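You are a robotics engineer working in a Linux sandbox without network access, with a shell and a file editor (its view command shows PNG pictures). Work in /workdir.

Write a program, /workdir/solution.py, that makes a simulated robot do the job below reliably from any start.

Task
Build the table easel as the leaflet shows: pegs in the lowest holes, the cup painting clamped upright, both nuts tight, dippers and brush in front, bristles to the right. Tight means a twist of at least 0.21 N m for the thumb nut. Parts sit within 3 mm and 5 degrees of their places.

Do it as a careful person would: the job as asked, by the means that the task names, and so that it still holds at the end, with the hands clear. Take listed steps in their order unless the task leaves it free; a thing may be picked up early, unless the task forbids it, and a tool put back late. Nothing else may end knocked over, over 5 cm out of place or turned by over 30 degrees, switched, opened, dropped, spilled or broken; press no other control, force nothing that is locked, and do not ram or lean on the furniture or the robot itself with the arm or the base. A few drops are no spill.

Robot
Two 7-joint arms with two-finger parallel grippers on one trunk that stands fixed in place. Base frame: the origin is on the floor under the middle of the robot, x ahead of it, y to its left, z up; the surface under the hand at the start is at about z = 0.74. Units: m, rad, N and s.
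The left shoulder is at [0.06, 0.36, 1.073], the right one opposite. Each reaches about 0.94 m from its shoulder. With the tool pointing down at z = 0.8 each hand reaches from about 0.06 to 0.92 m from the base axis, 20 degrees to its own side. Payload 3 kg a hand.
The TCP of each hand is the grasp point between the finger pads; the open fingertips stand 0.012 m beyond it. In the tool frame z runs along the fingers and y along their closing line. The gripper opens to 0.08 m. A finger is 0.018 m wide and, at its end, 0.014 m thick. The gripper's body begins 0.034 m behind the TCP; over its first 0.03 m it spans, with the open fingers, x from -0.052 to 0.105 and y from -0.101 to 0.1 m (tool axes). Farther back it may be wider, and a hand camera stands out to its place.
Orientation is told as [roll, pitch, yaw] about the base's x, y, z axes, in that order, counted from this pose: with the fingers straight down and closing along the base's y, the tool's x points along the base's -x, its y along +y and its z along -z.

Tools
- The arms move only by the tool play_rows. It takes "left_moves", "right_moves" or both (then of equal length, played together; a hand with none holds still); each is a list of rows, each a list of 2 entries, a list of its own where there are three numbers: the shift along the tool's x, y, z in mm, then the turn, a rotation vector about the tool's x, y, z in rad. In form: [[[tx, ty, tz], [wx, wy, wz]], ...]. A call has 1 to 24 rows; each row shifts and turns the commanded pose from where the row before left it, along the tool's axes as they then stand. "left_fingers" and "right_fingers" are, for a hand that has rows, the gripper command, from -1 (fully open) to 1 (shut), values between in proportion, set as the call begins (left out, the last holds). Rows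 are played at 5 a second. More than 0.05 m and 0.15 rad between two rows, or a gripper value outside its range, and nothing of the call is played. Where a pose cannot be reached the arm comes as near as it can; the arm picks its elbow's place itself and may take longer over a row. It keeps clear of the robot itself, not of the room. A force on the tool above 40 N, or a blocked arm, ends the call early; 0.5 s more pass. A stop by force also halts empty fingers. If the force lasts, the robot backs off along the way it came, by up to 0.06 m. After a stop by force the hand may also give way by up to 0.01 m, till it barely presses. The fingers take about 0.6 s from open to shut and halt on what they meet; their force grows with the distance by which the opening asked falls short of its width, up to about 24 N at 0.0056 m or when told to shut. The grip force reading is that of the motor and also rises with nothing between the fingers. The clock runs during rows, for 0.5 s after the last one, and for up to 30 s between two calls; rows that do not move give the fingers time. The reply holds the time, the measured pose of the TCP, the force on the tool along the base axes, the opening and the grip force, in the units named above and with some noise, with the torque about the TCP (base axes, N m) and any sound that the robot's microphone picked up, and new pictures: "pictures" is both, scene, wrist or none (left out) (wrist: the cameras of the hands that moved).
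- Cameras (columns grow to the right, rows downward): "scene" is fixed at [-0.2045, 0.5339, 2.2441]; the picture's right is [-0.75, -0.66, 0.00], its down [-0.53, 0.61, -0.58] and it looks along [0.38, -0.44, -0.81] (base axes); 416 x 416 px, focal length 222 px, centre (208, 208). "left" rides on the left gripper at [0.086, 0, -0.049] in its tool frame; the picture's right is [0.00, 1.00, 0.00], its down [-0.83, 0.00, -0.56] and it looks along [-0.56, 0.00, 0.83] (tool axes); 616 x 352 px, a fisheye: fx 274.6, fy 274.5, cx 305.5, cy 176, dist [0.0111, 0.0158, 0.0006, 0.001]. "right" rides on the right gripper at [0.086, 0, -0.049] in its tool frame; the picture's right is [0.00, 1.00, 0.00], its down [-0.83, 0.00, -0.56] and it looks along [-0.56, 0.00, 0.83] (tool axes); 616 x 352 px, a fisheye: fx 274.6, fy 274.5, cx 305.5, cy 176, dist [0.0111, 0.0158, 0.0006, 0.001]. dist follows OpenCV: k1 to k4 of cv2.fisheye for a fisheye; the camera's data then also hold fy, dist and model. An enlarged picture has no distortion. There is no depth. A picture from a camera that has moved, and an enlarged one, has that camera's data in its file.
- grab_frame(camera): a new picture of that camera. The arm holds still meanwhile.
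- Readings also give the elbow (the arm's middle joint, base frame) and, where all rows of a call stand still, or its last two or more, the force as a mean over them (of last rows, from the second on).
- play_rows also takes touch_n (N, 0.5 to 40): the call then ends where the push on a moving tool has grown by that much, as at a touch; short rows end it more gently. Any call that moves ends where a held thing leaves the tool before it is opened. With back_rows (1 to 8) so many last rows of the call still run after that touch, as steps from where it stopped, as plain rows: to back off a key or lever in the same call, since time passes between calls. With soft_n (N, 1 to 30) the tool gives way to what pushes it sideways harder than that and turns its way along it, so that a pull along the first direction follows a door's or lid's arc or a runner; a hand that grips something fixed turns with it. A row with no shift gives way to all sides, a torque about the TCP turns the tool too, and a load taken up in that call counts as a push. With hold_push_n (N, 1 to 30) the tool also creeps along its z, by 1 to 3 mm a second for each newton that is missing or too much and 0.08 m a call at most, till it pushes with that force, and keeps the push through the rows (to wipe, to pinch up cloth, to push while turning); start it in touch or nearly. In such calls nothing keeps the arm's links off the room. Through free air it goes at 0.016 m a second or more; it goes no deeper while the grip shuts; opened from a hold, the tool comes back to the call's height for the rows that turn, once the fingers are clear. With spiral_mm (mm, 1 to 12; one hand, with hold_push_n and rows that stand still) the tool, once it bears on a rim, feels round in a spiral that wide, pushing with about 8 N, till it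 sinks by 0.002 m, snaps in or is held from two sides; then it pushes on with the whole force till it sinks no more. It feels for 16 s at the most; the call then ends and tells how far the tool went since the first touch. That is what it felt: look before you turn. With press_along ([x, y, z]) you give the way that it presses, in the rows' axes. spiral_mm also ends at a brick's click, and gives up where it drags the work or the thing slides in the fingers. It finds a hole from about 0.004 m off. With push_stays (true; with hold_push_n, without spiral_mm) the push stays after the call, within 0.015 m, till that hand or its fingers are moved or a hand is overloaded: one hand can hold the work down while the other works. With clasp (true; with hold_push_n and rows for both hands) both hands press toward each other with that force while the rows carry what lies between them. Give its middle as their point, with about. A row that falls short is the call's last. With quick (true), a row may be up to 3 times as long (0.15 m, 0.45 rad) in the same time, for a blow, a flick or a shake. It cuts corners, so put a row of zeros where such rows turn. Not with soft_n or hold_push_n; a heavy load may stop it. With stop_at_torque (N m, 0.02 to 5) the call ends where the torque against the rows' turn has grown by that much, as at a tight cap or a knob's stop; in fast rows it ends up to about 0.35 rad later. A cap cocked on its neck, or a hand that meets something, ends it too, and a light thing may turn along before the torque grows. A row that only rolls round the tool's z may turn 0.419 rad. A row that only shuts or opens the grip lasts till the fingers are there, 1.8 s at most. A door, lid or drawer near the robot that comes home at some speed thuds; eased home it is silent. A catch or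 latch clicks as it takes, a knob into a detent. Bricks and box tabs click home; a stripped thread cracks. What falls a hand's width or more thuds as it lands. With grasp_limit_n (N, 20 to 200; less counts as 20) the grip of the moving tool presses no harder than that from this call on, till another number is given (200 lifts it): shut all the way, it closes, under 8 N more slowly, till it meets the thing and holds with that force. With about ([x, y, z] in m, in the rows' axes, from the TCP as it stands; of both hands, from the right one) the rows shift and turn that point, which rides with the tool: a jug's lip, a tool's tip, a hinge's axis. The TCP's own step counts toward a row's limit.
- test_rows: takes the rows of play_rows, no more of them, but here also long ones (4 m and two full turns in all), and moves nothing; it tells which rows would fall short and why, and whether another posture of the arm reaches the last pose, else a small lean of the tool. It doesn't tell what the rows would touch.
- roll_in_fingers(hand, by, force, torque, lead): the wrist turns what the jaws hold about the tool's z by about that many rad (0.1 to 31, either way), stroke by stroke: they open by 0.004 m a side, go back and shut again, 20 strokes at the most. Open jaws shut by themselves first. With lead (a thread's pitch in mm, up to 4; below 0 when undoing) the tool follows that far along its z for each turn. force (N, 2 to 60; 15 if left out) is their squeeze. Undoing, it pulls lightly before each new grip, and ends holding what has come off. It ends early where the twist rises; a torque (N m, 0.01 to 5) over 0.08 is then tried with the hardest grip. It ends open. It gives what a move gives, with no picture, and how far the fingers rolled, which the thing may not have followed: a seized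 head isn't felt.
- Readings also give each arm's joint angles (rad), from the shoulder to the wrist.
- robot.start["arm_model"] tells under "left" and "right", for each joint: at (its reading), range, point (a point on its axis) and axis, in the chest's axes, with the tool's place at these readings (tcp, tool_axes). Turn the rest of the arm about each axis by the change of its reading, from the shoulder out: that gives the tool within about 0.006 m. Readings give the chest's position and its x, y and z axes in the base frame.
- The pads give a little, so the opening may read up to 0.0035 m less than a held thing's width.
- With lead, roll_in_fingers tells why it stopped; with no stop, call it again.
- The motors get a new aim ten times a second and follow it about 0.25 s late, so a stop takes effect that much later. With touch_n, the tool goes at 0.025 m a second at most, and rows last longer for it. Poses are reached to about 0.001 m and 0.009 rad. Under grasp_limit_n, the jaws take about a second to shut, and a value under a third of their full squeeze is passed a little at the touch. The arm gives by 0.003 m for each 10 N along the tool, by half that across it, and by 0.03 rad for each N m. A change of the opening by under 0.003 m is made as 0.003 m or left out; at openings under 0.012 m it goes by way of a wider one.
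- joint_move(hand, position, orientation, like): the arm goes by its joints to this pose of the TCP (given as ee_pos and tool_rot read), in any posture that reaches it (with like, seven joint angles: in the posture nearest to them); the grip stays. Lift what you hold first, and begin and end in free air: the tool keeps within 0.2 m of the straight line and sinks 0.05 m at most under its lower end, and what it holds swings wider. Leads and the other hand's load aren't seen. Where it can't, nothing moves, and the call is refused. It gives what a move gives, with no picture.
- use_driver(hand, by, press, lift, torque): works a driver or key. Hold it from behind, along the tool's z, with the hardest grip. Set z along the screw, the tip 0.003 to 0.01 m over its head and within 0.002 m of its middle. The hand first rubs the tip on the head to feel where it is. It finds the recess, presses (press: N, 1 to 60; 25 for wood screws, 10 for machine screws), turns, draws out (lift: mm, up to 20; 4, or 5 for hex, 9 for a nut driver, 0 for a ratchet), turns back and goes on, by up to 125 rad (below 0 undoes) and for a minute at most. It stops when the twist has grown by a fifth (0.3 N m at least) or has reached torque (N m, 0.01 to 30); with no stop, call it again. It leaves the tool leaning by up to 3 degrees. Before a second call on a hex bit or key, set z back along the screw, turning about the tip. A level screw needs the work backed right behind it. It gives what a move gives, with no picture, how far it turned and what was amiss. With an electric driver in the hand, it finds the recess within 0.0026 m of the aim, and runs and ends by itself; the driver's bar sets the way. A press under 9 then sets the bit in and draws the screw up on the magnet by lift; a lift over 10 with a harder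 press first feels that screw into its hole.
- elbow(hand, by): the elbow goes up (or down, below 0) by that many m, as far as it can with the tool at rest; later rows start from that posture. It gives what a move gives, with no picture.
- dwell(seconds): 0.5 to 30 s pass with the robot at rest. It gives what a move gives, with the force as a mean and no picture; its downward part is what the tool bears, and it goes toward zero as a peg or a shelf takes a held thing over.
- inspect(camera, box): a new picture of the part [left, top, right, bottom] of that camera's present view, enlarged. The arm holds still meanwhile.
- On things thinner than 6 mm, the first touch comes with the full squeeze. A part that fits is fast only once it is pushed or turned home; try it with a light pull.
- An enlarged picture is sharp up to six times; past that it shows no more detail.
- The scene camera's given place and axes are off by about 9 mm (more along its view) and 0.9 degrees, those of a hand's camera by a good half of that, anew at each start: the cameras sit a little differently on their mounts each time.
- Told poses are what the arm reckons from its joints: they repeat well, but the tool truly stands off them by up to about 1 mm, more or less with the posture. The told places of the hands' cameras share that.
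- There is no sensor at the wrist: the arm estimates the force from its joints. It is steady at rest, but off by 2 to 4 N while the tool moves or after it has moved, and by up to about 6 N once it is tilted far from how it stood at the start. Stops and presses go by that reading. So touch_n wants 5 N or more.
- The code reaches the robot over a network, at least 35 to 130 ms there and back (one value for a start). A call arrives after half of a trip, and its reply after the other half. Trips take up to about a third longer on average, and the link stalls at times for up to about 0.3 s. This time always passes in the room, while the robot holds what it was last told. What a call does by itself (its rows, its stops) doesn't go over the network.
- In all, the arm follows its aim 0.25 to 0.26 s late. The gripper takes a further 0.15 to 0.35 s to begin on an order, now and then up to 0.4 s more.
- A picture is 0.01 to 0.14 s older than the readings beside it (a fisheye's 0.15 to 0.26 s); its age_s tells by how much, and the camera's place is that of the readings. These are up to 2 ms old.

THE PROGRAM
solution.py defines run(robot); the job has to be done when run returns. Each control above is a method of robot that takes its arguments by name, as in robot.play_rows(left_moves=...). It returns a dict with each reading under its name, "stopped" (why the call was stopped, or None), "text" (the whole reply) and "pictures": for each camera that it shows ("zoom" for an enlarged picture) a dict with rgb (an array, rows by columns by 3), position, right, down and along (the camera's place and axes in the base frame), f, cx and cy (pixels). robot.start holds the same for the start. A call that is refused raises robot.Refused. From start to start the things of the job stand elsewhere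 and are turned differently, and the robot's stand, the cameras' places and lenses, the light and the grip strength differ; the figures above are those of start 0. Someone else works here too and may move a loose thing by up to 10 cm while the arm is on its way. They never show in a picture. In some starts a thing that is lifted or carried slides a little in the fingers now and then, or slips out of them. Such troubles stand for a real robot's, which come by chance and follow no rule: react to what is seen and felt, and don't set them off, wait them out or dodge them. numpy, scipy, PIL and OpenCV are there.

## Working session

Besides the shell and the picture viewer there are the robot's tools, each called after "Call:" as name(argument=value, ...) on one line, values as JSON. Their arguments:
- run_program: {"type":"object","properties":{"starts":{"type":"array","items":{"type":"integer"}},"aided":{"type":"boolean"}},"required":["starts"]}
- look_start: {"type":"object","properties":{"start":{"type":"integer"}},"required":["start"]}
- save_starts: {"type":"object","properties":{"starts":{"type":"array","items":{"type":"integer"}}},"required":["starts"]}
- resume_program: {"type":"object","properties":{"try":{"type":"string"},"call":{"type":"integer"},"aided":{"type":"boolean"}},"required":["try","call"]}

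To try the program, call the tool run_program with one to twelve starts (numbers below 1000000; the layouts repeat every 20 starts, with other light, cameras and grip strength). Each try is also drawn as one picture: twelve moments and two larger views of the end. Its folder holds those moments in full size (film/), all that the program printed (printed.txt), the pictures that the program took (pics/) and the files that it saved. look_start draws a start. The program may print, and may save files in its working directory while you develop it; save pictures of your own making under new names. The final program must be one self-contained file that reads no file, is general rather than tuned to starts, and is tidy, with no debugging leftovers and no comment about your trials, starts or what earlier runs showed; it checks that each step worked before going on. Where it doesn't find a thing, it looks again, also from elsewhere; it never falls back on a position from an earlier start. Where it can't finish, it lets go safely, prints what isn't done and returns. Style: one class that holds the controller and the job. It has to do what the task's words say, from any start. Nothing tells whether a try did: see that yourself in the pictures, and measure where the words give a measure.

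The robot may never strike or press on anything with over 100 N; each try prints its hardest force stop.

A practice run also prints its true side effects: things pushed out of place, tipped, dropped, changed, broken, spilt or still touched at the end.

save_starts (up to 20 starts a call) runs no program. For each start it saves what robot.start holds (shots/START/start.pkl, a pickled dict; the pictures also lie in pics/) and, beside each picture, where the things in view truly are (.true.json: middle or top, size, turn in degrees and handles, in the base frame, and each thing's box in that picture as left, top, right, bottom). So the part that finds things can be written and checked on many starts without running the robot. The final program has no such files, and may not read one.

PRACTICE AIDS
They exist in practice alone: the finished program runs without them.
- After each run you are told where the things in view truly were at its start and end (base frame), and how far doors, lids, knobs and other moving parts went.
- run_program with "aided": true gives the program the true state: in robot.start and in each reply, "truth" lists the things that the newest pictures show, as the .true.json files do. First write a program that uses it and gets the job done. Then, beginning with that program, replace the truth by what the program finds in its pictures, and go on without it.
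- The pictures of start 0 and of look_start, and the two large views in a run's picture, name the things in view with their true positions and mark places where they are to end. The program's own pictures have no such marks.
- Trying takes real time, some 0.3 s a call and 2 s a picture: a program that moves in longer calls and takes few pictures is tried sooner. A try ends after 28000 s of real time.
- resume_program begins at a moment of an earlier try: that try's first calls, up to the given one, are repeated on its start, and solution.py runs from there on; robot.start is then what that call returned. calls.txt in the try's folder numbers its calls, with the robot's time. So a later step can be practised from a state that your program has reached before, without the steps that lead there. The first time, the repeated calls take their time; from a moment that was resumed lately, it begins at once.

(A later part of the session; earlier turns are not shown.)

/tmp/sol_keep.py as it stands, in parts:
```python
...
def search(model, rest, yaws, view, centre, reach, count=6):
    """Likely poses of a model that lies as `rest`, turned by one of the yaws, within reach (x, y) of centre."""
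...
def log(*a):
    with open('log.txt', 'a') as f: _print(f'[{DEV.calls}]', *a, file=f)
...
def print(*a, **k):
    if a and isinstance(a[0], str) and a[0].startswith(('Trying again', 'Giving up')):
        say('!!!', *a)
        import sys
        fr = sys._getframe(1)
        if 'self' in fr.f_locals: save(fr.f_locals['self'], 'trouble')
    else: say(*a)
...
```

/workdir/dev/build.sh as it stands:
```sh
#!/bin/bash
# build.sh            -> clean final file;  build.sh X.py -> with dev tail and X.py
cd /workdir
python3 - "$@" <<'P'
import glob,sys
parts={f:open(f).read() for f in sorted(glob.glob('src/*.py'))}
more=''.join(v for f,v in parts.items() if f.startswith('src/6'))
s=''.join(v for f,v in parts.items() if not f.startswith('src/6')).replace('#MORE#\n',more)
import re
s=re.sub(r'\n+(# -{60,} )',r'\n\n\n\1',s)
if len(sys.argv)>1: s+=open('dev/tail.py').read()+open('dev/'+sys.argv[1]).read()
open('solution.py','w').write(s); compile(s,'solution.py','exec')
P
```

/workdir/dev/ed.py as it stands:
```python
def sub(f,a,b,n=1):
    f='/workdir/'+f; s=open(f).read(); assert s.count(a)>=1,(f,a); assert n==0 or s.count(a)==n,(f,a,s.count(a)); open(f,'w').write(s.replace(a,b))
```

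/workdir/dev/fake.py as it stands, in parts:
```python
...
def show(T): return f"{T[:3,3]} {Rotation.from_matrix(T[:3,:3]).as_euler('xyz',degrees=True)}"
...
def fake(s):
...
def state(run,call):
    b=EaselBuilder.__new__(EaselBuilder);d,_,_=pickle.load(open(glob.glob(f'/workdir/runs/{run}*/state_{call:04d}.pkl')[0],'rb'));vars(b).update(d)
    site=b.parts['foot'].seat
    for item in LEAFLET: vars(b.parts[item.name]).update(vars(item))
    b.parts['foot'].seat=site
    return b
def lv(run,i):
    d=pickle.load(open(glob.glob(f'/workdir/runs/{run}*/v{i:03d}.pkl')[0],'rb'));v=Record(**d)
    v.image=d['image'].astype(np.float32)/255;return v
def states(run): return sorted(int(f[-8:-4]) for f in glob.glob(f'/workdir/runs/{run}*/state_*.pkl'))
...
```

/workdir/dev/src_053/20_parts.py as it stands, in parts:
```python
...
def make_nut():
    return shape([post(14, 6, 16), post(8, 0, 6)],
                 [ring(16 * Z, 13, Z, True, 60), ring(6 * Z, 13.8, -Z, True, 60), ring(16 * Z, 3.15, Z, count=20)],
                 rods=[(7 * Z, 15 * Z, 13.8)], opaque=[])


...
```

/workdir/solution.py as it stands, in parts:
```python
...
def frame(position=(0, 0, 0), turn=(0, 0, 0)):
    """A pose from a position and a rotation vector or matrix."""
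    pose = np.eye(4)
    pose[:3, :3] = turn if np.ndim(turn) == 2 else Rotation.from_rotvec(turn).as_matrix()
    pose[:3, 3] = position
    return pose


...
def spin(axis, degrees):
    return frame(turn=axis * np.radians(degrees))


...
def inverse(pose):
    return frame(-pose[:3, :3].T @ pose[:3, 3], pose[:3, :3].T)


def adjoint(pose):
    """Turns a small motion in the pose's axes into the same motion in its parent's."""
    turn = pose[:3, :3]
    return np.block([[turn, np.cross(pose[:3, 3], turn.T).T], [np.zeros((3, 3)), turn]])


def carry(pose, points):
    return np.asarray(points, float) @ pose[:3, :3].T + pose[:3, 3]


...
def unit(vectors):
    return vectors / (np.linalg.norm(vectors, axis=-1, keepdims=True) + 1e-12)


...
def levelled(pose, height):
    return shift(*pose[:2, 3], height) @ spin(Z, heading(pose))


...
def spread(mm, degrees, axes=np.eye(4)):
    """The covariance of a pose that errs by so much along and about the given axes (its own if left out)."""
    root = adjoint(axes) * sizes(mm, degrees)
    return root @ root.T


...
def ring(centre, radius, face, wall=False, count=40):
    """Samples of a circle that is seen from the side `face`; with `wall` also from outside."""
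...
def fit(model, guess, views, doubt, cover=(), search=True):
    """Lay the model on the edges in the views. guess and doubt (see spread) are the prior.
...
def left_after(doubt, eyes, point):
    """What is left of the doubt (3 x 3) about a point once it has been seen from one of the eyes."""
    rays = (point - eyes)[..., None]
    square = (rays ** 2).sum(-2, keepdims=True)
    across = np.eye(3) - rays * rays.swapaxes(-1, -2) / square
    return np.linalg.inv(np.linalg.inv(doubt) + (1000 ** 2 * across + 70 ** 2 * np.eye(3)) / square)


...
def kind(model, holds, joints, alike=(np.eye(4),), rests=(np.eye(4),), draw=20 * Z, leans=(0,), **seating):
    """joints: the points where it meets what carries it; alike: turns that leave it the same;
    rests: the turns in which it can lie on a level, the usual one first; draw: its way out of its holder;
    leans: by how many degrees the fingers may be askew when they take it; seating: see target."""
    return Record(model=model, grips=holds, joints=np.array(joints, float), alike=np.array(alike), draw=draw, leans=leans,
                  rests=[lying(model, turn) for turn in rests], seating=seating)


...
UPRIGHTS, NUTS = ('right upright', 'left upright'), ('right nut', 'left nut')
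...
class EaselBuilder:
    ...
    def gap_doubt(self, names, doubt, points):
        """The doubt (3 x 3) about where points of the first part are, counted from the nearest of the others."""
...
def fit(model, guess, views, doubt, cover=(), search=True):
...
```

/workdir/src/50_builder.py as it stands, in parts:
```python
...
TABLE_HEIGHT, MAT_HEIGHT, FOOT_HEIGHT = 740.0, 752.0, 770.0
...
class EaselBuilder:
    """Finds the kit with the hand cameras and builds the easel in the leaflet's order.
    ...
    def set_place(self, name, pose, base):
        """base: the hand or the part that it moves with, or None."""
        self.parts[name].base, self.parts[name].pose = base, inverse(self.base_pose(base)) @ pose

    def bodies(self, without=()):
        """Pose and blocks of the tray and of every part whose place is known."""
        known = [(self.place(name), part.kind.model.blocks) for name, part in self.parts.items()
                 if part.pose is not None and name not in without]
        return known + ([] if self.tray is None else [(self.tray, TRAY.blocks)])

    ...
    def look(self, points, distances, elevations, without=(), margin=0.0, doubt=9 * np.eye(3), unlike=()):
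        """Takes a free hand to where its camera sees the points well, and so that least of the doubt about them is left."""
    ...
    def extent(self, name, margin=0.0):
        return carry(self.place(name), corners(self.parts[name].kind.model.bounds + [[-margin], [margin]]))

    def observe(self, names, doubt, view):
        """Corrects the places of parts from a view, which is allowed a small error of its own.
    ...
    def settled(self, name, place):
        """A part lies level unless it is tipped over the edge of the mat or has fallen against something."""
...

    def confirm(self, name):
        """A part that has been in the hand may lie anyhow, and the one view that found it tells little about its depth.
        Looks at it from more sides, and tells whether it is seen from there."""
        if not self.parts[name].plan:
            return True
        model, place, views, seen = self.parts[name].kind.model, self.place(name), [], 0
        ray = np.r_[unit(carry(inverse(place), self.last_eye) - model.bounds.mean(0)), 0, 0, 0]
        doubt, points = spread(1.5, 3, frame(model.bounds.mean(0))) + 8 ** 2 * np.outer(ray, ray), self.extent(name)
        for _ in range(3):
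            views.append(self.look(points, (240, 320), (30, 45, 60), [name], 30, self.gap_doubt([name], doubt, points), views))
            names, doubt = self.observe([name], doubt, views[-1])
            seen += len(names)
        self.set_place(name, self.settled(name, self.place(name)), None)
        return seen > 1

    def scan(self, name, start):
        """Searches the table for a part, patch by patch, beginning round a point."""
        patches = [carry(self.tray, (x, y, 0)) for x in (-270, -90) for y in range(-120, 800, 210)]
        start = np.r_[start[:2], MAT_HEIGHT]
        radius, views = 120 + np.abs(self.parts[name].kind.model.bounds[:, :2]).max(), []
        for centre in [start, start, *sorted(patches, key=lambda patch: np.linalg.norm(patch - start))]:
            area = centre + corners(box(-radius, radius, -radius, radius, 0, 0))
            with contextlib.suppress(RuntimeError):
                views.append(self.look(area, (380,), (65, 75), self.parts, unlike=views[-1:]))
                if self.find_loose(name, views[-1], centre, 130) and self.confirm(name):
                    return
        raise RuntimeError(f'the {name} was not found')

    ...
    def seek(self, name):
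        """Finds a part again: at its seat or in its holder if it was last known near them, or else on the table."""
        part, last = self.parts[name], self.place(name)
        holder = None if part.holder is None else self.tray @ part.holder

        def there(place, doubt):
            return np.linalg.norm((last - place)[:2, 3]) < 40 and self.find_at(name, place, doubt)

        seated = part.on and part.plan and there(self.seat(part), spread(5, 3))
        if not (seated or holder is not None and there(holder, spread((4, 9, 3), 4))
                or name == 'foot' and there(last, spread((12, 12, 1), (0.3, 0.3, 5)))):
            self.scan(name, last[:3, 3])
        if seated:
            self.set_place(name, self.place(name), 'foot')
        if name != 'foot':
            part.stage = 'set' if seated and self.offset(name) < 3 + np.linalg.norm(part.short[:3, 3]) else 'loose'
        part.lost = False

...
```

```bash
cd /workdir; cp dev/sol_053.py solution.py; python3 - <<'P'
exec(open('/workdir/dev/ed.py').read())
s=open('src/50_builder.py').read()
a=s.index("    def confirm(self, name):"); b=s.index("    def scan(self, name, start):")
new='''    def weigh(self, name, place, doubt, views):
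        """Corrects a supposed place of a part from views. Tells how much speaks for it, and how many of them show it."""
        self.set_place(name, place, None)
        for view in views:
            doubt = self.observe([name], doubt, view)[1]
        fits = [fit(self.parts[name].kind.model, self.place(name), [view], spread(1.2, 0.4), view.other + self.bodies([name]))
                for view in views]
        return Record(place=self.place(name), support=sum((found.share - 0.55) * len(found.points) for found in fits),
                      seen=sum(found.share > 0.53 for found in fits))

    def confirm(self, name):
        """A part that has been in the hand may lie anyhow, and the one view that found it tells little about its depth
        or about which end is which. Looks at it from more sides, and tells whether it is seen from there."""
        if not self.parts[name].plan:
            return True
        sort, place, points, views = self.parts[name].kind, self.place(name), self.extent(name), []
        middle = frame(sort.model.blocks[0].mean(0))
        ray = np.r_[unit(carry(inverse(place @ middle), self.last_eye)), 0, 0, 0]
        doubt = spread(1.5, 3, middle) + 8 ** 2 * np.outer(ray, ray)
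        gap = self.gap_doubt([name], doubt, points)
        for _ in range(3):
            views.append(self.look(points, (240, 320), (30, 45, 60), [name], 30, gap, views))
            gap = left_after(gap, self.last_eye, points.mean(0))
        flips = [np.eye(4)] + (len(sort.rests) > 1) * [middle @ spin(X, 180) @ inverse(middle)]
        best = max((self.weigh(name, place @ flip, adjoint(flip) @ doubt @ adjoint(flip).T, views) for flip in flips),
                   key=lambda found: found.support)
        self.set_place(name, self.settled(name, best.place), None)
        return best.seen > 1

'''
open('src/50_builder.py','w').write(s[:a]+new+s[b:])
sub('src/50_builder.py',"or name == 'foot' and there(last, spread((12, 12, 1), (0.3, 0.3, 5)))):","or name in ('foot', *UPRIGHTS) and there(levelled(last, MAT_HEIGHT), spread((12, 12, 1), (0.3, 0.3, 5)))):")
sub('src/50_builder.py','"""Finds a part again: at its seat or in its holder if it was last known near them, or else on the table."""','"""Finds a part again: at its seat or in its holder if it was last known near them, standing where it was lost,\n        or else lying on the table."""')
sub('src/20_parts.py',"[ring(16 * Z, 13, Z, True, 60), ring(6 * Z, 13.8, -Z, True, 60), ring(16 * Z, 3.15, Z, count=20)],","[ring(16 * Z, 13, Z, True, 60), ring(6 * Z, 13.8, -Z, True, 60), ring(16 * Z, 3.15, Z, count=20),\n                  ring(0 * Z, 8, -Z), ring(0 * Z, 3.15, -Z, count=20)],")
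P
cat dev/fake.py; cat /tmp/w2.py; cat /tmp/t1.py; ls runs | tail -30; ls runs/057_start203 | head -100
```

```text
import time,subprocess,pickle,json,glob
subprocess.run('cp /workdir/solution.py /tmp/sol_keep.py; /workdir/dev/build.sh; cp /workdir/solution.py /tmp/sol_clean.py; cp /tmp/sol_keep.py /workdir/solution.py',shell=True)
exec(compile(open('/tmp/sol_clean.py').read(),'/tmp/sol_clean.py','exec'))
np.set_printoptions(precision=2,suppress=True,linewidth=220)
def show(T): return f"{T[:3,3]} {Rotation.from_matrix(T[:3,:3]).as_euler('xyz',degrees=True)}"
def truth(s):
    out={}
    for h in('scene','left','right'):
        for t in json.load(open(f'/workdir/shots/{s}/pics/000_{h}.true.json'))['things']: out[(t['name'],tuple(t['centre']))]=t
    return list(out.values())
def fake(s):
    b=EaselBuilder(Record(start=pickle.load(open(f'/workdir/shots/{s}/start.pkl','rb'))));tr=truth(s)
    g=lambda n:[t for t in tr if t['name']==n]
    P=lambda t:shift(t['centre'][0]*1000,t['centre'][1]*1000,752)@spin(Z,t['yaw']+90)
    p=g('small cup painting')[0];u=g('easel upright')[0];b.tray=P(p)
    for n,part in b.parts.items():
        if part.holder is not None: b.set_place(n,b.tray@part.holder,None)
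    for n,k in(('foot','easel foot'),('ledge','dark easel ledge'),('clamp','easel clamp bar'),('rail','easel head rail')): b.set_place(n,P(g(k)[0]),None)
    for n,k in(('nut','thumb nut'),('dipper','small steel dipper')):
        for side,t in zip(('right','left'),sorted(g(k),key=lambda t:-t['centre'][1])): b.set_place(f'{side} {n}',P(t),None)
    return b
def dry(b,easel,verbose=False):
    out={};b.parts['foot'].seat=easel
    with b.supposing():
        for n,p in b.parts.items():
            out[n]=pl=b.plan(n,p);b.set_place(n,b.seat(p),None)
    return out
NAMES=['body1','body2','blackbox','stalk','link7','bump','camera','wrist1','wrist2','forearm','disc']+['fing']*6
def why(b,hand,name,tools,opening):
    arm=b.arms[hand];best=[]
    mv=np.hstack([arm_solids(arm,tools),solids(tools,finger_blocks(opening))])
    obs={n:solids(b.place(n),p.kind.model.blocks)[0] for n,p in b.parts.items() if n!=name and p.pose is not None}
    obs['tray']=solids(b.tray,TRAY.blocks)[0];obs['room']=solids(b.tray,ROOM_BLOCKS)[0]
    for k in range(mv.shape[1]):
        for n,o in obs.items():
            c=clearance(mv[:,k:k+1],o).min()
            if c<(3 if k>10 else 10): best.append((round(c,1),NAMES[k],n))
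    return f"strain {strain(arm,tools).max():.2f} "+str([(float(a),x,y) for a,x,y in sorted(best)[:4]])
def upto(b,easel,name):
    for n,p in b.parts.items():
        if n==name: break
        b.set_place(n,easel if n=='foot' else b.seat(p),None);p.stage='done'
def state(run,call):
    b=EaselBuilder.__new__(EaselBuilder);d,_,_=pickle.load(open(glob.glob(f'/workdir/runs/{run}*/state_{call:04d}.pkl')[0],'rb'));vars(b).update(d)
    site=b.parts['foot'].seat
    for item in LEAFLET: vars(b.parts[item.name]).update(vars(item))
    b.parts['foot'].seat=site
    return b
def lv(run,i):
    d=pickle.load(open(glob.glob(f'/workdir/runs/{run}*/v{i:03d}.pkl')[0],'rb'));v=Record(**d)
    v.image=d['image'].astype(np.float32)/255;return v
def states(run): return sorted(int(f[-8:-4]) for f in glob.glob(f'/workdir/runs/{run}*/state_*.pkl'))
def explain(b,n,most=4):
    part=b.parts[n];print(n,show(b.place(n)),'x',b.place(n)[:3,0],'z',b.place(n)[:3,2],'tray',(inverse(b.tray)@b.place(n))[:3,3])
    for hand in HANDS:
        fixed=b.surroundings(hand,[n]);arm=b.arms[hand];rows=[]
        for g in part.kind.grips:
            tools=b.place(n)@part.kind.alike@g.pose
            s=strain(arm,tools);r=np.minimum(clearance(arm_solids(arm,tools),fixed,14),5*clearance(solids(tools,finger_blocks(g.opening)),fixed,3))
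            bad=np.maximum(s-1,0)*30+np.maximum(2-r,0);i=np.argmin(bad)
            rows.append((bad[i],g,tools[i]))
        rows.sort(key=lambda r:r[0])
        for bad,g,t in rows[:most]:
            c=b.taking(hand,n,g,fixed)[0];m=b.giving(hand,n,g,part,fixed)[0]
            print(f'  {hand} w{g.width} o{g.opening} d{g.depth} dir',t[:3,2],f'take {c:.0f} give {m:.0f}',why(b,hand,n,t[None],g.opening))
import sys
exec(open('/workdir/dev/fake.py').read())
def chain(b,name):
    part=b.parts[name];out=[];t=time.time()
    for k in range(7):
        p=b.plan(name,part)
        if p: return out+[f'seat {p.hand} {p.cost:.0f}'],time.time()-t
        try: p=b.detour(name)
        except RuntimeError as e: return out+['FAIL'],time.time()-t
        so=b.parts[p.name].kind
        b.set_place(p.name,p.target.seat,None);c=carry(inverse(b.tray)@p.target.seat,so.model.bounds.mean(0))
        out.append(f"{p.name if p.name!=name else ''} {p.hand} c{p.cost:.0f} p{np.degrees(np.arctan2(p.grip.pose[0,2],-p.grip.pose[2,2])):.0f} ->rest{[i for i,r in enumerate(so.rests) if r is rest_of(so,p.target.seat)][0]} ({c[0]:.0f},{c[1]:.0f})")
    return out+['LOOP'],time.time()-t
if __name__=='__main__':
    b=state('057_start203',113); print(chain(b,'left upright'))
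    for name,rests in(('right dipper',(1,1,2)),('left nut',(1,1,2,3))):
      for k,r in enumerate(rests):
        b=fake(3); upto(b,shift(682,21,752)@spin(Z,29),name)
        b.set_place('left dipper',shift(722,-321,752),None)
        b.set_place(name,shift(704,-260,752)@spin(Z,209+90*k)@b.parts[name].kind.rests[r],None)
        print(name,r,chain(b,name),flush=True)
import sys
exec(open('/workdir/dev/fake.py').read())
for s in eval(sys.argv[1]):
    b=fake(s);t=time.time();b.choose_site();site=b.parts['foot'].seat;t=time.time()-t
    out=dry(b,site)
    print(s,show(inverse(b.tray)@site),'t%.0f'%t,' '.join(f"{p.hand[0]}{p.cost:.0f}" if p else 'NONE' for p in out.values()),flush=True)
047_start167
047_start168
047_start169
047_start170
047_start171
047_start173
047_start177
047_start178
048_start169
049_start169
050_start169
051_start169
052_start169
053_start200
053_start201
053_start203
053_start205
053_start207
053_start209
053_start212
053_start214
053_start215
053_start216
053_start218
053_start219
054_start200
055_start200
056_start200
057_start200
057_start203
calls.txt
film
film.png
log.txt
pics
printed.txt
solution.py
state_0039.pkl
state_0056.pkl
state_0088.pkl
state_0095.pkl
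state_0113.pkl
state_0121.pkl
state_0197.pkl
state_0223.pkl
state_0247.pkl
state_0250.pkl
state_0251.pkl
state_0252.pkl
state_0253.pkl
state_0254.pkl
state_0255.pkl
state_0256.pkl
state_0257.pkl
state_0258.pkl
v000.pkl
v001.pkl
v002.pkl
v003.pkl
v004.pkl
v005.pkl
v006.pkl
v007.pkl
v008.pkl
v009.pkl
v010.pkl
v011.pkl
v012.pkl
v013.pkl
v014.pkl
v015.pkl
v016.pkl
v017.pkl
v018.pkl
v019.pkl
v020.pkl
v021.pkl
v022.pkl
v023.pkl
v024.pkl
v025.pkl
v026.pkl
v027.pkl
v028.pkl
v029.pkl
v030.pkl
v031.pkl
v032.pkl
v033.pkl
v034.pkl
v035.pkl
v036.pkl
v037.pkl
v038.pkl
v039.pkl
v040.pkl
v041.pkl
v042.pkl
v043.pkl
v044.pkl
v045.pkl
v046.pkl
v047.pkl
v048.pkl
v049.pkl
v050.pkl
v051.pkl
v052.pkl
v053.pkl
v054.pkl
```

```bash
cd /workdir; grep -n -E "SEEK|sought|found|STATE|!!!|fit v(3[0-9]|4[0-3]) " runs/057_start203/log.txt | sed -n 1,90p | cut -c1-220
```

```text
6:[3] found foot [692.46  -0.49 752.  ] [  0.     0.   178.66]
40:[33] found right nut [ 706.66 -258.35  752.  ] [ 0.  0. -0.]
42:[33] found left nut [ 704.33 -180.69  752.  ] [0. 0. 0.]
47:[35] found right dipper [ 720.87 -381.27  752.  ] [ 0.  0. -0.]
53:[37] found left dipper [ 721.15 -320.25  752.  ] [ 0.  0. -0.]
58:[39] found ledge [602.18 353.29 749.09] [ -1.19 -14.95   3.73]
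62:[39] found clamp [745.35 332.27 752.  ] [  0.    0.  174.9]
64:[39] found rail [822.63 304.82 752.  ] [ 0.    0.   -0.71]
68:[39] === STATE survey robot time 66.7 real 103
92:[56] === STATE foot robot time 128.3 real 145
147:[88] === STATE right upright robot time 184.1 real 211
158:[95] !!! Trying again: the left upright slipped out of the fingers.
159:[95] === STATE trouble robot time 196.5 real 221
160:[95] SEEK left upright [889.99 366.08 791.73] [-0.49 -0.58  0.08]
185:[102]    fit v30 UPRIGHT share 0.45 score 0.41 n 527 change [-7.38  0.2   5.09  0.08  4.91  0.09]
186:[102]    fit v30 UPRIGHT share 0.36 score 0.22 n 527 change [-2.97  0.04  0.95  0.02  1.48  0.01]
188:[102]    fit v30 UPRIGHT share 0.47 score 0.29 n 405 change [ -0.03 -15.71   3.66  -8.     0.02  -0.02]
189:[102]    fit v30 UPRIGHT share 0.47 score 0.35 n 405 change [-0.01 -6.78 -2.4  -3.7   0.01  0.06]
191:[102]    fit v30 UPRIGHT share 0.44 score 0.34 n 485 change [ 28.5    0.08  -1.71   0.01 -14.62   0.17]
192:[102]    fit v30 UPRIGHT share 0.45 score 0.39 n 527 change [ 18.42   0.12   1.95   0.06 -11.09  -0.01]
194:[102]    fit v30 UPRIGHT share 0.50 score 0.41 n 405 change [  0.01 -30.28  -1.6  -14.34  -0.02  -0.1 ]
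195:[102]    fit v30 UPRIGHT share 0.46 score 0.29 n 407 change [ 0.04 11.6   3.55  5.03 -0.02 -0.03]
197:[102]    fit v30 UPRIGHT share 0.36 score 0.21 n 528 change [-5.26  0.02 -0.47  0.    2.66 -0.01]
198:[102]    fit v30 UPRIGHT share 0.35 score 0.21 n 527 change [ 2.79  0.02  2.78  0.   -2.01 -0.07]
200:[102]    fit v30 UPRIGHT share 0.46 score 0.30 n 405 change [-0.08 -9.65  0.82 -4.75  0.03  0.03]
201:[102]    fit v30 UPRIGHT share 0.47 score 0.27 n 407 change [ 6.96 15.35 -3.03  8.29 -1.21  0.19]
202:[102] found left upright NOT
205:[104]    fit v31 UPRIGHT share 0.49 score 0.30 n 489 change [ 0.36 -0.83 -0.01  0.1  -0.19  8.07]
206:[104]    fit v31 UPRIGHT share 0.33 score 0.21 n 508 change [-4.24  0.47  8.89 -1.28 -1.54 -1.2 ]
208:[104]    fit v31 UPRIGHT share 0.55 score 0.37 n 506 change [ 0.92  1.83  8.63  0.43 -0.24 -0.11]
209:[104]    fit v31 UPRIGHT share 0.54 score 0.37 n 467 change [-4.06  8.8  -3.44  3.24  1.53  0.26]
210:[104] found left upright [796.18 350.56 764.  ] [90.    0.    0.42]
212:[106]    fit v32 UPRIGHT share 0.85 score 0.84 n 236 change [ 0.36  4.03 -3.18  0.59 -0.02 -0.2 ]
215:[109]    fit v33 UPRIGHT share 0.65 score 0.58 n 518 change [ 0.71 -4.16  2.32 -0.74 -0.19  0.43]
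219:[113]    fit v34 UPRIGHT share 0.84 score 0.79 n 354 change [ 0.99  2.11  0.15  0.63 -0.11  0.25]
221:[113]    sought left upright loose [796.72 351.04 764.  ] [90.    0.    0.36]
222:[113] !!! Trying again: no hand can bring the left upright to its seat.
223:[113] === STATE trouble robot time 259.6 real 321
224:[113] SEEK left upright [796.72 351.04 764.  ] [90.    0.    0.36]
227:[115]    fit v35 UPRIGHT share 0.52 score 0.33 n 507 change [ 5.35  0.25 -7.88  0.12 -3.55 -0.05]
228:[115]    fit v35 UPRIGHT share 0.45 score 0.37 n 504 change [-7.82 -0.09 -8.25 -0.02  4.04 -0.11]
230:[115]    fit v35 UPRIGHT share 0.70 score 0.50 n 358 change [ 0.02 -1.53 12.03 -0.53 -0.   -0.03]
231:[115]    fit v35 UPRIGHT share 0.67 score 0.37 n 369 change [-0.01  0.12 -1.07  0.09 -0.01 -0.01]
232:[115] found left upright [798.51 353.92 767.18] [91.4  -6.71  0.32]
234:[117]    fit v36 UPRIGHT share 0.77 score 0.70 n 410 change [-2.01 -2.82  2.59 -1.56 -0.14 -6.74]
237:[119]    fit v37 UPRIGHT share 0.74 score 0.70 n 524 change [-0.62  0.21  1.57  0.    0.06 -0.03]
240:[121]    fit v38 UPRIGHT share 0.71 score 0.66 n 519 change [ 0.04  1.24  0.66  0.33  0.   -0.03]
242:[121]    sought left upright loose [797.56 351.21 764.  ] [90.    0.    0.38]
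243:[121] !!! Trying again: no hand can bring the left upright to its seat.
244:[121] === STATE trouble robot time 291.6 real 363
245:[121] SEEK left upright [797.56 351.21 764.  ] [90.    0.    0.38]
248:[123]    fit v39 UPRIGHT share 0.57 score 0.32 n 386 change [-0.89 -0.3   1.17  0.19  0.14  0.02]
249:[123]    fit v39 UPRIGHT share 0.50 score 0.28 n 466 change [-8.48 -0.86  1.62 -0.36  3.56 -0.48]
251:[123]    fit v39 UPRIGHT share 0.76 score 0.41 n 317 change [-0.01 -0.47  0.73 -0.33 -0.    0.04]
252:[123]    fit v39 UPRIGHT share 0.50 score 0.33 n 407 change [-0.13  0.2   0.63 -0.53  0.04  0.03]
253:[123] found left upright [800.55 133.26 760.78] [  86.98    5.56 -179.61]
255:[125]    fit v40 UPRIGHT share 0.65 score 0.55 n 383 change [ 0.87  4.06  2.72  2.23 -0.1   0.92]
258:[127]    fit v41 UPRIGHT share 0.57 score 0.52 n 517 change [2.3  0.46 1.86 0.57 0.21 3.85]
261:[129]    fit v42 UPRIGHT share 0.53 score 0.46 n 474 change [ 2.02  0.28  1.5   0.83 -0.55  3.3 ]
263:[129]    sought left upright loose [799.46 135.   764.  ] [  90.      0.   -179.54]
266:[131]    fit v43 CLAMP share 0.89 score 0.80 n 275 change [ 0.78  1.38 -0.26 -0.12 -0.01  0.36]
361:[197] !!! Trying again: the left upright stopped 28 mm short.
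362:[197] === STATE trouble robot time 507.0 real 607
408:[223] !!! Trying again: the left upright stopped 29 mm short.
409:[223] === STATE trouble robot time 554.1 real 678
455:[247] !!! Trying again: the left upright stopped 29 mm short.
456:[247] === STATE trouble robot time 591.3 real 741
462:[250] !!! Trying again: the left hand did not get there (stopped in row 4 (left hand): the force on the tool passed its limit at 48 N (the readings are from after the stop); the commanded pose is now the measured one
463:[250] === STATE trouble robot time 598.8 real 755
468:[251] !!! Giving up: the left hand did not get there (stopped (left hand): the force on the tool passed its limit at 48 N (the readings are from after the stop); the commanded pose is now the measured one). Not done:
469:[251] === STATE trouble robot time 600.0 real 758
474:[252] !!! Trying again: the left hand did not get there (stopped (left hand): the force on the tool passed its limit at 48 N (the readings are from after the stop); the commanded pose is now the measured one).
475:[252] === STATE trouble robot time 601.1 real 760
480:[253] !!! Trying again: the left hand did not get there (stopped (left hand): the force on the tool passed its limit at 52 N (the readings are from after the stop); the commanded pose is now the measured one).
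481:[253] === STATE trouble robot time 602.2 real 763
486:[254] !!! Trying again: the left hand did not get there (stopped (left hand): the force on the tool passed its limit at 50 N (the readings are from after the stop); the commanded pose is now the measured one).
487:[254] === STATE trouble robot time 603.4 real 765
492:[255] !!! Trying again: the left hand did not get there (stopped (left hand): the force on the tool passed its limit at 49 N (the readings are from after the stop); the commanded pose is now the measured one).
493:[255] === STATE trouble robot time 604.4 real 768
498:[256] !!! Trying again: the left hand did not get there (stopped (left hand): the force on the tool passed its limit at 51 N (the readings are from after the stop); the commanded pose is now the measured one).
499:[256] === STATE trouble robot time 605.5 real 770
504:[257] !!! Trying again: the left hand did not get there (stopped (left hand): the force on the tool passed its limit at 47 N (the readings are from after the stop); the commanded pose is now the measured one).
505:[257] === STATE trouble robot time 606.6 real 773
510:[258] !!! Trying again: the left hand did not get there (stopped (left hand): the force on the tool passed its limit at 46 N (the readings are from after the stop); the commanded pose is now the measured one).
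511:[258] === STATE trouble robot time 607.6 real 775
```

```bash
cd /workdir; cat > /tmp/c1.py <<'P'
exec(open('/workdir/dev/fake.py').read())
def P(p,e): return frame(p,Rotation.from_euler('xyz',e,degrees=True).as_matrix())
_w=EaselBuilder.weigh
def weigh(self,*a):
    r=_w(self,*a);print('    ',show(r.place),f'support {r.support:.0f} seen {r.seen}');return r
EaselBuilder.weigh=weigh
def test(run,st,name,place,first,idx):
    b=state(run,st);b.set_place(name,place,None);b.last_eye=lv(run,first).camera[:3,3];it=iter(idx)
    def look(*a,**k):
        v=lv(run,next(it));b.last_eye=v.camera[:3,3];return v
    b.look=look;t=time.time();r=b.confirm(name);print(r,show(b.place(name)),f'{time.time()-t:.1f}s')
if __name__=='__main__':
    R='057_start203'
    test(R,113,'left upright',P((796.18,350.56,764),(90,0,.42)),31,(32,33,34))
    test(R,113,'left upright',P((798.51,353.92,767.18),(91.4,-6.71,.32)),35,(36,37,38))
    test(R,113,'left upright',P((800.55,133.26,760.78),(86.98,5.56,-179.61)),39,(40,41,42))
P
python3 /tmp/c1.py; grep -l -E "SEEK .*(nut|dipper|upright)" runs/*/log.txt
```

```text
     [796.66 350.95 765.58] [90.28 -0.19  0.35] support 225 seen 3
     [797.87 136.06 764.6 ] [-89.64  -0.24   0.36] support 91 seen 3
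True [796.7  351.01 764.  ] [90.    0.    0.35] 1.5s
     [797.54 351.18 763.86] [89.99 -0.15  0.36] support 267 seen 3
     [798.35 136.52 764.79] [-89.96  -0.13   0.39] support 78 seen 3
True [797.57 351.18 764.  ] [90.    0.    0.36] 1.7s
     [798.8  134.99 765.87] [  89.9     2.99 -179.55] support 35 seen 3
     [797.43 350.84 765.59] [ -90.1     3.3  -179.65] support 257 seen 3
True [797.43 350.84 765.59] [ -90.1     3.3  -179.65] 1.5s
runs/040_start54/log.txt
runs/040_start55/log.txt
runs/042_start131/log.txt
runs/042_start133/log.txt
runs/042_start136/log.txt
runs/046_start141/log.txt
runs/046_start146/log.txt
runs/046_start147/log.txt
runs/046_start148/log.txt
runs/046_start155/log.txt
runs/046_start157/log.txt
runs/046_start158/log.txt
runs/047_start167/log.txt
runs/047_start169/log.txt
runs/057_start203/log.txt
```

```bash
cd /workdir; for f in runs/046_start*/log.txt runs/047_start16[79]/log.txt runs/042_start13[136]/log.txt; do echo $f; grep -E "SEEK .*(nut|dipper|upright)|sought .*(nut|dipper|upright)|DROP .*(nut|dipper|upright)|FAILED" $f | cut -c1-170 | head -14; done
```

```text
runs/046_start141/log.txt
[93] DROP left upright [849.05 243.73 808.57] [ 1.69  0.6  -4.95] tray [-64.   561.37  56.57] [ 1.69  0.6  -0.1 ]
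[96] SEEK left upright [849.05 242.83 808.57] [ 1.69  0.6  -4.95]
[106]    sought left upright loose [975.66 342.43 748.  ] [ 86.6 -90.    0. ]
[106] SEEK left upright [975.66 342.43 748.  ] [ 86.6 -90.    0. ]
[116]    sought left upright loose [1000.79  344.13  768.53] [-5.86 -0.95 87.64]
[119] SEEK left upright [1000.79  344.13  768.53] [  5.86   0.95 -92.36]
[132]    sought left upright loose [708.92 227.27 770.74] [  2.55  -1.27 165.03]
[135] SEEK left upright [708.92 227.27 770.74] [ -2.55   1.27 -14.97]
[146]    sought left upright loose [599.83 426.99 762.53] [ 91.01 -18.21   3.54]
[146] FAILED left upright no hand can bring the left upright to its seat
runs/046_start143/log.txt
[198] FAILED right peg no hand can bring the right peg to its seat
runs/046_start144/log.txt
[184] FAILED right peg no hand can bring the right peg to its seat
runs/046_start145/log.txt
[168] FAILED right peg no hand can bring the right peg to its seat
runs/046_start146/log.txt
[102] DROP left upright [713.39 254.22 854.72] [ -4.5   20.69 -91.39] tray [-186.93  576.75  102.72] [ -4.5   20.69 -87.72]
[105] SEEK left upright [713.92 254.55 855.19] [ -4.32  20.69 -91.4 ]
[118]    sought left upright loose [638.91 207.33 760.  ] [134.27 -90.     0.  ]
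[118] SEEK left upright [638.91 207.33 760.  ] [134.27 -90.     0.  ]
[131]    sought left upright loose [639.35 207.57 760.  ] [134.57 -90.     0.  ]
[131] SEEK left upright [639.35 207.57 760.  ] [134.57 -90.     0.  ]
[139]    sought left upright loose [639.56 207.59 760.  ] [134.46 -90.     0.  ]
[139] SEEK left upright [639.56 207.59 760.  ] [134.46 -90.     0.  ]
[147]    sought left upright loose [638.83 207.17 760.  ] [134.6 -90.    0. ]
[147] FAILED left upright no hand can bring the left upright to its seat
runs/046_start147/log.txt
[90] DROP left upright [744.52 180.73 811.04] [ 0.96  3.92 10.53] tray [-150.21  470.15   59.04] [ 0.96  3.92 10.45]
[93] SEEK left upright [745.52 180.83 811.14] [ 0.96  3.92 10.53]
[103]    sought left upright loose [763.95 161.1  760.  ] [176.74 -90.     0.  ]
[103] SEEK left upright [763.95 161.1  760.  ] [176.74 -90.     0.  ]
[111]    sought left upright loose [769.47 150.96 729.86] [75.89 20.18 86.7 ]
[111] SEEK left upright [769.47 150.96 729.86] [75.89 20.18 86.7 ]
[122]    sought left upright loose [762.71 160.92 760.  ] [176.78 -90.     0.  ]
[122] SEEK left upright [762.71 160.92 760.  ] [176.78 -90.     0.  ]
[133]    sought left upright loose [763.03 161.49 760.  ] [176.84 -90.     0.  ]
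[133] FAILED left upright no hand can bring the left upright to its seat
runs/046_start148/log.txt
[120] DROP left upright [696.47 335.01 869.59] [ -3.17  25.02 -81.45] tray [-190.7   589.24  117.59] [ -3.17  25.02 -81.49]
[123] SEEK left upright [697.36 334.95 869.41] [ -3.1   24.91 -81.81]
[140]    sought left upright loose [684.49 319.77 764.  ] [90.    0.    7.94]
[140] SEEK left upright [684.49 319.77 764.  ] [90.    0.    7.94]
[152]    sought left upright loose [684.46 319.04 764.  ] [90.    0.    7.81]
[152] SEEK left upright [684.46 319.04 764.  ] [90.    0.    7.81]
[163]    sought left upright loose [713.5  105.63 764.  ] [  90.      0.   -172.06]
[180] SEEK left upright [713.5  105.63 764.  ] [  90.      0.   -172.06]
[193]    sought left upright loose [714.67 106.04 764.  ] [  90.      0.   -172.04]
[193] FAILED left upright no hand can bring the left upright to its seat
runs/046_start152/log.txt
[207] FAILED left peg no hand can bring the left peg to its seat
runs/046_start154/log.txt
[168] FAILED right peg no hand can bring the right peg to its seat
runs/046_start155/log.txt
[445] DROP left nut [ 638.08 -172.74  850.87] [ 0.12  0.53 14.99] tray [-236.04   74.97   98.87] [ 0.12  0.53 17.94]
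[448] SEEK left nut [ 638.38 -172.64  851.87] [ 0.12  0.53 14.99]
[459]    sought left nut loose [ 633.98 -172.34  757.66] [45.    0.   77.81]
[459] SEEK left nut [ 633.98 -172.34  757.66] [45.    0.   77.81]
[469]    sought left nut loose [ 633.52 -173.32  757.66] [45.    0.   75.42]
[469] SEEK left nut [ 633.52 -173.32  757.66] [45.    0.   75.42]
[480]    sought left nut loose [ 633.02 -173.39  757.66] [45.    0.   75.83]
[480] SEEK left nut [ 633.02 -173.39  757.66] [45.    0.   75.83]
[490]    sought left nut loose [ 633.28 -173.45  757.66] [45.    0.   75.98]
[490] FAILED left nut no hand can bring the left nut to its seat
[521] DROP left dipper [640.22 -84.8  848.22] [0.16 1.53 4.82] tray [-238.41  162.9    96.22] [0.16 1.53 7.77]
[524] SEEK left dipper [640.02 -83.47 848.12] [0.22 1.53 4.84]
[538]    sought left dipper loose [ 547.5  -111.57  758.  ] [90.    0.   87.21]
[538] SEEK left dipper [ 547.5  -111.57  758.  ] [90.    0.   87.21]
runs/046_start157/log.txt
[100] DROP left upright [823.86 252.39 815.73] [-0.31  4.29  2.98] tray [-73.39 557.89  63.73] [-0.31  4.29  3.52]
[103] SEEK left upright [823.96 252.29 815.63] [-0.31  4.29  2.98]
[148]    sought left upright loose [ 649.61 -335.65  770.25] [-0.27  1.11 -0.51]
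[152] SEEK left upright [ 649.61 -335.65  770.25] [-0.27  1.11 -0.51]
[195]    sought left upright loose [483.61 385.85 791.75] [91.01 -8.19  0.04]
[198] SEEK left upright [483.61 385.85 791.75] [ -91.01    8.19 -179.96]
[240] SEEK left upright [483.61 385.85 791.75] [ -91.01    8.19 -179.96]
[248]    sought left upright loose [451.28 398.49 739.82] [   0.41   19.69 -179.97]
[250] FAILED left upright the left upright is not where it was
runs/046_start158/log.txt
[97] DROP left upright [696.81 388.17 946.21] [  4.63   6.32 -15.35] tray [-180.3   643.42  194.21] [  4.63   6.32 -12.65]
[100] SEEK left upright [697.46 389.72 946.59] [  5.11   6.41 -15.49]
[113]    sought left upright loose [828.2  426.38 760.  ] [ 88.31 -90.     0.  ]
[113] SEEK left upright [828.2  426.38 760.  ] [ 88.31 -90.     0.  ]
[121]    sought left upright loose [828.31 424.4  759.  ] [ 92.06 -25.    -1.58]
[121] SEEK left upright [828.31 424.4  759.  ] [ 92.06 -25.    -1.58]
[131]    sought left upright loose [875.85 462.88 775.38] [ 93.16  -7.31 -92.71]
[131] SEEK left upright [875.85 462.88 775.38] [ 93.16  -7.31 -92.71]
[141]    sought left upright loose [828.69 426.34 760.  ] [ 88.32 -90.     0.  ]
[141] FAILED left upright no hand can bring the left upright to its seat
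runs/047_start167/log.txt
[389] SEEK right nut [ 724.14 -191.96  752.  ] [ 0.  0. 45.]
[394]    sought right nut loose [ 765.96 -251.08  752.  ] [0. 0. 0.]
[497] SEEK left dipper [ 666.76 -188.88  810.12] [-0.75 -0.03  5.24]
[509]    sought left dipper loose [ 693.92 -231.73  752.  ] [ 0.  0. -0.]
runs/047_start169/log.txt
[450] SEEK left dipper [ 710.03 -213.7   752.  ] [ 0.  0. 15.]
[454]    sought left dipper loose [ 661.37 -165.25  752.  ] [0. 0. 0.]
runs/042_start131/log.txt
[375] SEEK right nut [ 705.17 -156.2   752.15] [-0.01  0.58 15.  ]
[378]    sought right nut loose [ 758.74 -128.1   752.  ] [ 0.  0. -0.]
[458] SEEK left nut [658.83 132.71 992.39] [ 0.08 -0.21 30.68]
[486] SEEK left nut [658.83 132.71 992.39] [ 0.08 -0.21 30.68]
[517] SEEK left nut [658.83 132.71 992.39] [ 0.08 -0.21 30.68]
[546] SEEK left nut [658.83 132.71 992.39] [ 0.08 -0.21 30.68]
[575] SEEK left nut [658.83 132.71 992.39] [ 0.08 -0.21 30.68]
[606] SEEK left nut [658.83 132.71 992.39] [ 0.08 -0.21 30.68]
runs/042_start133/log.txt
[398] SEEK left nut [ 718.87 -163.1   752.  ] [ 0.  0. 30.]
[400]    sought left nut loose [ 744.95 -119.67  752.  ] [ 0.  0. -0.]
runs/042_start136/log.txt
[406] SEEK left nut [ 682.13 -345.63  752.14] [-0.06  0.52 -0.  ]
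[409]    sought left nut loose [ 744.38 -272.03  752.  ] [ 0.  0. -0.]
```

```bash
cd /workdir; cat > /tmp/c2.py <<'P'
import re,sys
__name__='x'
exec(open('/tmp/c1.py').read())
for run in sys.argv[1:]:
    L=open(f'runs/{run}/log.txt').read().split('\n')
    for i,l in enumerate(L):
        m=re.match(r'\[(\d+)\] found ((?:left|right) (?:nut|dipper|upright)) \[(.*?)\] \[(.*?)\]',l)
        if not m or int(m[1])<60: continue
        idx=[]
        for k in L[i+1:i+16]:
            if 'sought' in k or 'found' in k or 'detect' in k: break
            mm=re.search(r'fit v(\d+)',k)
            if mm: idx.append(int(mm[1]))
        if len(idx)!=3: continue
        print(run,l)
        st=max(s for s in states(run) if s<=int(m[1]))
        try: test(run,st,m[2],P(np.array(m[3].split(),float),np.array(m[4].split(),float)),idx[0]-1,idx)
        except Exception as e: print('ERR',repr(e))
P
python3 /tmp/c2.py 047_start167 046_start155 046_start148 046_start147 046_start158 2>&1 | cut -c1-200; grep -A12 -i "at the end\|end:" runs/046_start155/printed.txt | head -40
```

```text
/tmp/c2.py:17: UserWarning: Gimbal lock detected. Setting third angle to zero since it is not possible to uniquely determine all angles.
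  try: test(run,st,m[2],P(np.array(m[3].split(),float),np.array(m[4].split(),float)),idx[0]-1,idx)
047_start167 [503] found left dipper [ 695.64 -232.85  752.  ] [ 0.  0. -0.]
     [ 693.91 -231.73  752.59] [ 0.14 -0.22 -0.  ] support 110 seen 3
     [ 693.75 -231.77  782.65] [-179.94    0.1    -0.  ] support 71 seen 3
True [ 693.91 -231.73  752.  ] [ 0.  0. -0.] 0.9s
046_start155 [451] found left nut [ 631.61 -173.64  763.91] [47.28  1.34 75.7 ]
     [ 634.07 -172.33  759.2 ] [45.44  2.95 73.33] support 55 seen 3
     [ 648.79 -176.02  773.95] [-134.57    2.8    74.19] support -5 seen 2
True [ 633.94 -172.6   757.66] [45.    0.   73.31] 0.6s
046_start155 [462] found left nut [ 636.2  -172.92  762.53] [38.39  2.58 75.98]
     [ 633.57 -173.14  758.71] [45.59  2.   75.44] support 67 seen 3
     [ 648.11 -176.62  773.52] [-135.46    0.99   74.58] support 17 seen 3
True [ 633.46 -173.32  757.66] [45.   -0.   75.42] 0.6s
046_start155 [471] found left nut [ 637.21 -175.24  764.9 ] [38.94  0.15 75.09]
     [ 633.05 -173.29  758.62] [45.77  1.02 75.81] support 47 seen 3
     [ 648.09 -176.85  773.84] [-135.82    1.62   76.38] support 17 seen 3
True [ 632.95 -173.37  757.66] [45.   0.  75.8] 0.5s
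046_start155 [484] found left nut [ 631.32 -174.67  763.99] [47.08  1.21 75.67]
     [ 633.42 -173.33  759.14] [46.22  1.54 76.01] support 89 seen 3
     [ 648.35 -177.26  774.04] [-134.74    0.83   75.29] support -6 seen 2
True [ 633.27 -173.45  757.66] [45.    0.   75.98] 0.6s
046_start155 [531] found left dipper [ 547.14 -111.59  757.95] [90.74 -0.52 87.36]
     [ 547.38 -111.74  758.65] [89.67 -0.52 87.23] support 88 seen 3
     [ 577.7  -113.18  758.18] [-89.18  -0.52  87.61] support 69 seen 3
True [ 547.49 -111.58  758.  ] [90.    0.   87.22] 0.8s
046_start155 [545] found left dipper [ 547.64 -111.56  759.27] [91.32  0.48 87.44]
     [ 547.08 -111.84  757.84] [89.33  0.48 86.93] support 90 seen 3
     [ 576.81 -113.34  757.34] [-89.33   0.49  86.86] support 67 seen 3
True [ 547.28 -112.01  758.  ] [90.    0.   86.94] 0.7s
046_start155 [556] found left dipper [ 549.46 -111.58  758.31] [88.6   0.3  87.57]
     [ 547.99 -111.53  758.4 ] [90.25  0.29 87.1 ] support 79 seen 3
     [ 578.03 -112.99  758.37] [-89.51   0.29  87.3 ] support 79 seen 3
True [ 547.91 -111.62  758.  ] [90.   0.  87.1] 0.8s
046_start155 [568] found left dipper [ 547.98 -111.2   757.15] [89.58  0.51 87.31]
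     [ 546.9  -111.74  758.  ] [89.68  0.51 87.1 ] support 105 seen 3
     [ 577.17 -113.27  757.83] [-89.78   0.51  86.78] support 93 seen 3
True [ 546.99 -111.91  758.  ] [90.   0.  87.1] 0.8s
046_start148 [134] found left upright [684.66 318.88 764.8 ] [90.22 -1.56  7.94]
     [684.58 319.76 764.71] [90.02  0.36  7.94] support 265 seen 3
     [714.15 106.63 764.51] [-89.86   0.31   7.83] support 100 seen 3
True [684.5  319.76 764.  ] [90.    0.    7.94] 1.5s
046_start148 [154] found left upright [712.87 109.01 772.74] [  89.73    0.79 -172.21]
     [713.85 105.64 765.12] [  90.02   -1.91 -172.07] support 143 seen 3
     [684.45 318.75 766.1 ] [ -90.17    0.34 -172.01] support 227 seen 3
True [684.45 318.75 766.1 ] [ -90.17    0.34 -172.01] 1.4s
046_start147 [97] found left upright [759.81 161.38 765.65] [-123.88  -86.96  -59.25]
     [764.   161.11 760.08] [158.36 -89.76  18.38] support 240 seen 3
     [978.38 148.87 759.62] [-41.33 -89.72  38.05] support 23 seen 3
True [763.96 161.1  760.  ] [176.74 -90.     0.  ] 1.7s
046_start147 [105] found left upright [769.47 150.96 729.86] [75.89 20.18 86.7 ]
     [769.47 150.96 729.86] [75.89 20.18 86.7 ] support -244 seen 0
     [978.68 157.01 779.06] [-104.11   20.18   86.7 ] support -230 seen 0
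False [978.68 157.01 779.06] [-104.11   20.18   86.7 ] 1.0s
046_start147 [115] found left upright [763.55 161.71 760.82] [-113.34  -89.53  -69.97]
     [762.77 160.86 761.  ] [-132.43  -89.44  -50.8 ] support 226 seen 3
     [977.36 148.69 759.76] [ 50.88 -89.36 -54.04] support -1 seen 2
True [762.72 160.92 760.  ] [176.77 -90.     0.  ] 1.7s
046_start147 [126] found left upright [763.39 162.05 760.82] [-131.28  -89.36  -51.97]
     [763.09 161.41 760.87] [-128.64  -89.3   -54.52] support 219 seen 3
     [978.07 149.39 759.62] [ 63.11 -89.29 -66.26] support 10 seen 2
True [763.03 161.49 760.  ] [176.84 -90.     0.  ] 1.7s
046_start158 [107] found left upright [829.64 425.82 760.39] [-83.3  -87.35 171.33]
     [827.96 426.34 761.51] [ -96.26  -88.89 -175.41] support 239 seen 3
     [821.43 211.45 761.04] [  84.31  -88.66 -175.98] support -17 seen 2
True [828.12 426.35 760.  ] [ 88.33 -90.     0.  ] 1.6s
046_start158 [115] found left upright [829.62 424.36 751.29] [ 87.4  -23.28  -1.66]
     [828.48 424.49 758.58] [ 92.16 -25.04  -1.58] support -94 seen 1
     [819.55 209.78 760.25] [-92.6  -23.28  -1.66] support -123 seen 0
False [833.57 424.87 764.  ] [90.    0.   -0.67] 1.1s
046_start158 [125] found left upright [871.66 458.63 792.15] [ 97.18   0.25 -92.83]
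     [876.39 462.64 775.28] [ 93.08  -7.29 -92.75] support -313 seen 1
     [661.45 471.35 764.12] [-86.98  -7.34 -92.83] support -325 seen 1
False [876.39 462.64 775.28] [ 93.08  -7.29 -92.75] 1.2s
046_start158 [135] found left upright [828.4  426.38 759.91] [  9.62 -89.19  78.56]
     [828.61 426.27 762.63] [-120.52  -89.3  -151.17] support 190 seen 3
     [821.58 211.51 762.91] [-170.38  -89.19   78.56] support -62 seen 0
True [828.69 426.32 760.  ] [ 88.32 -90.     0.  ] 1.8s
```

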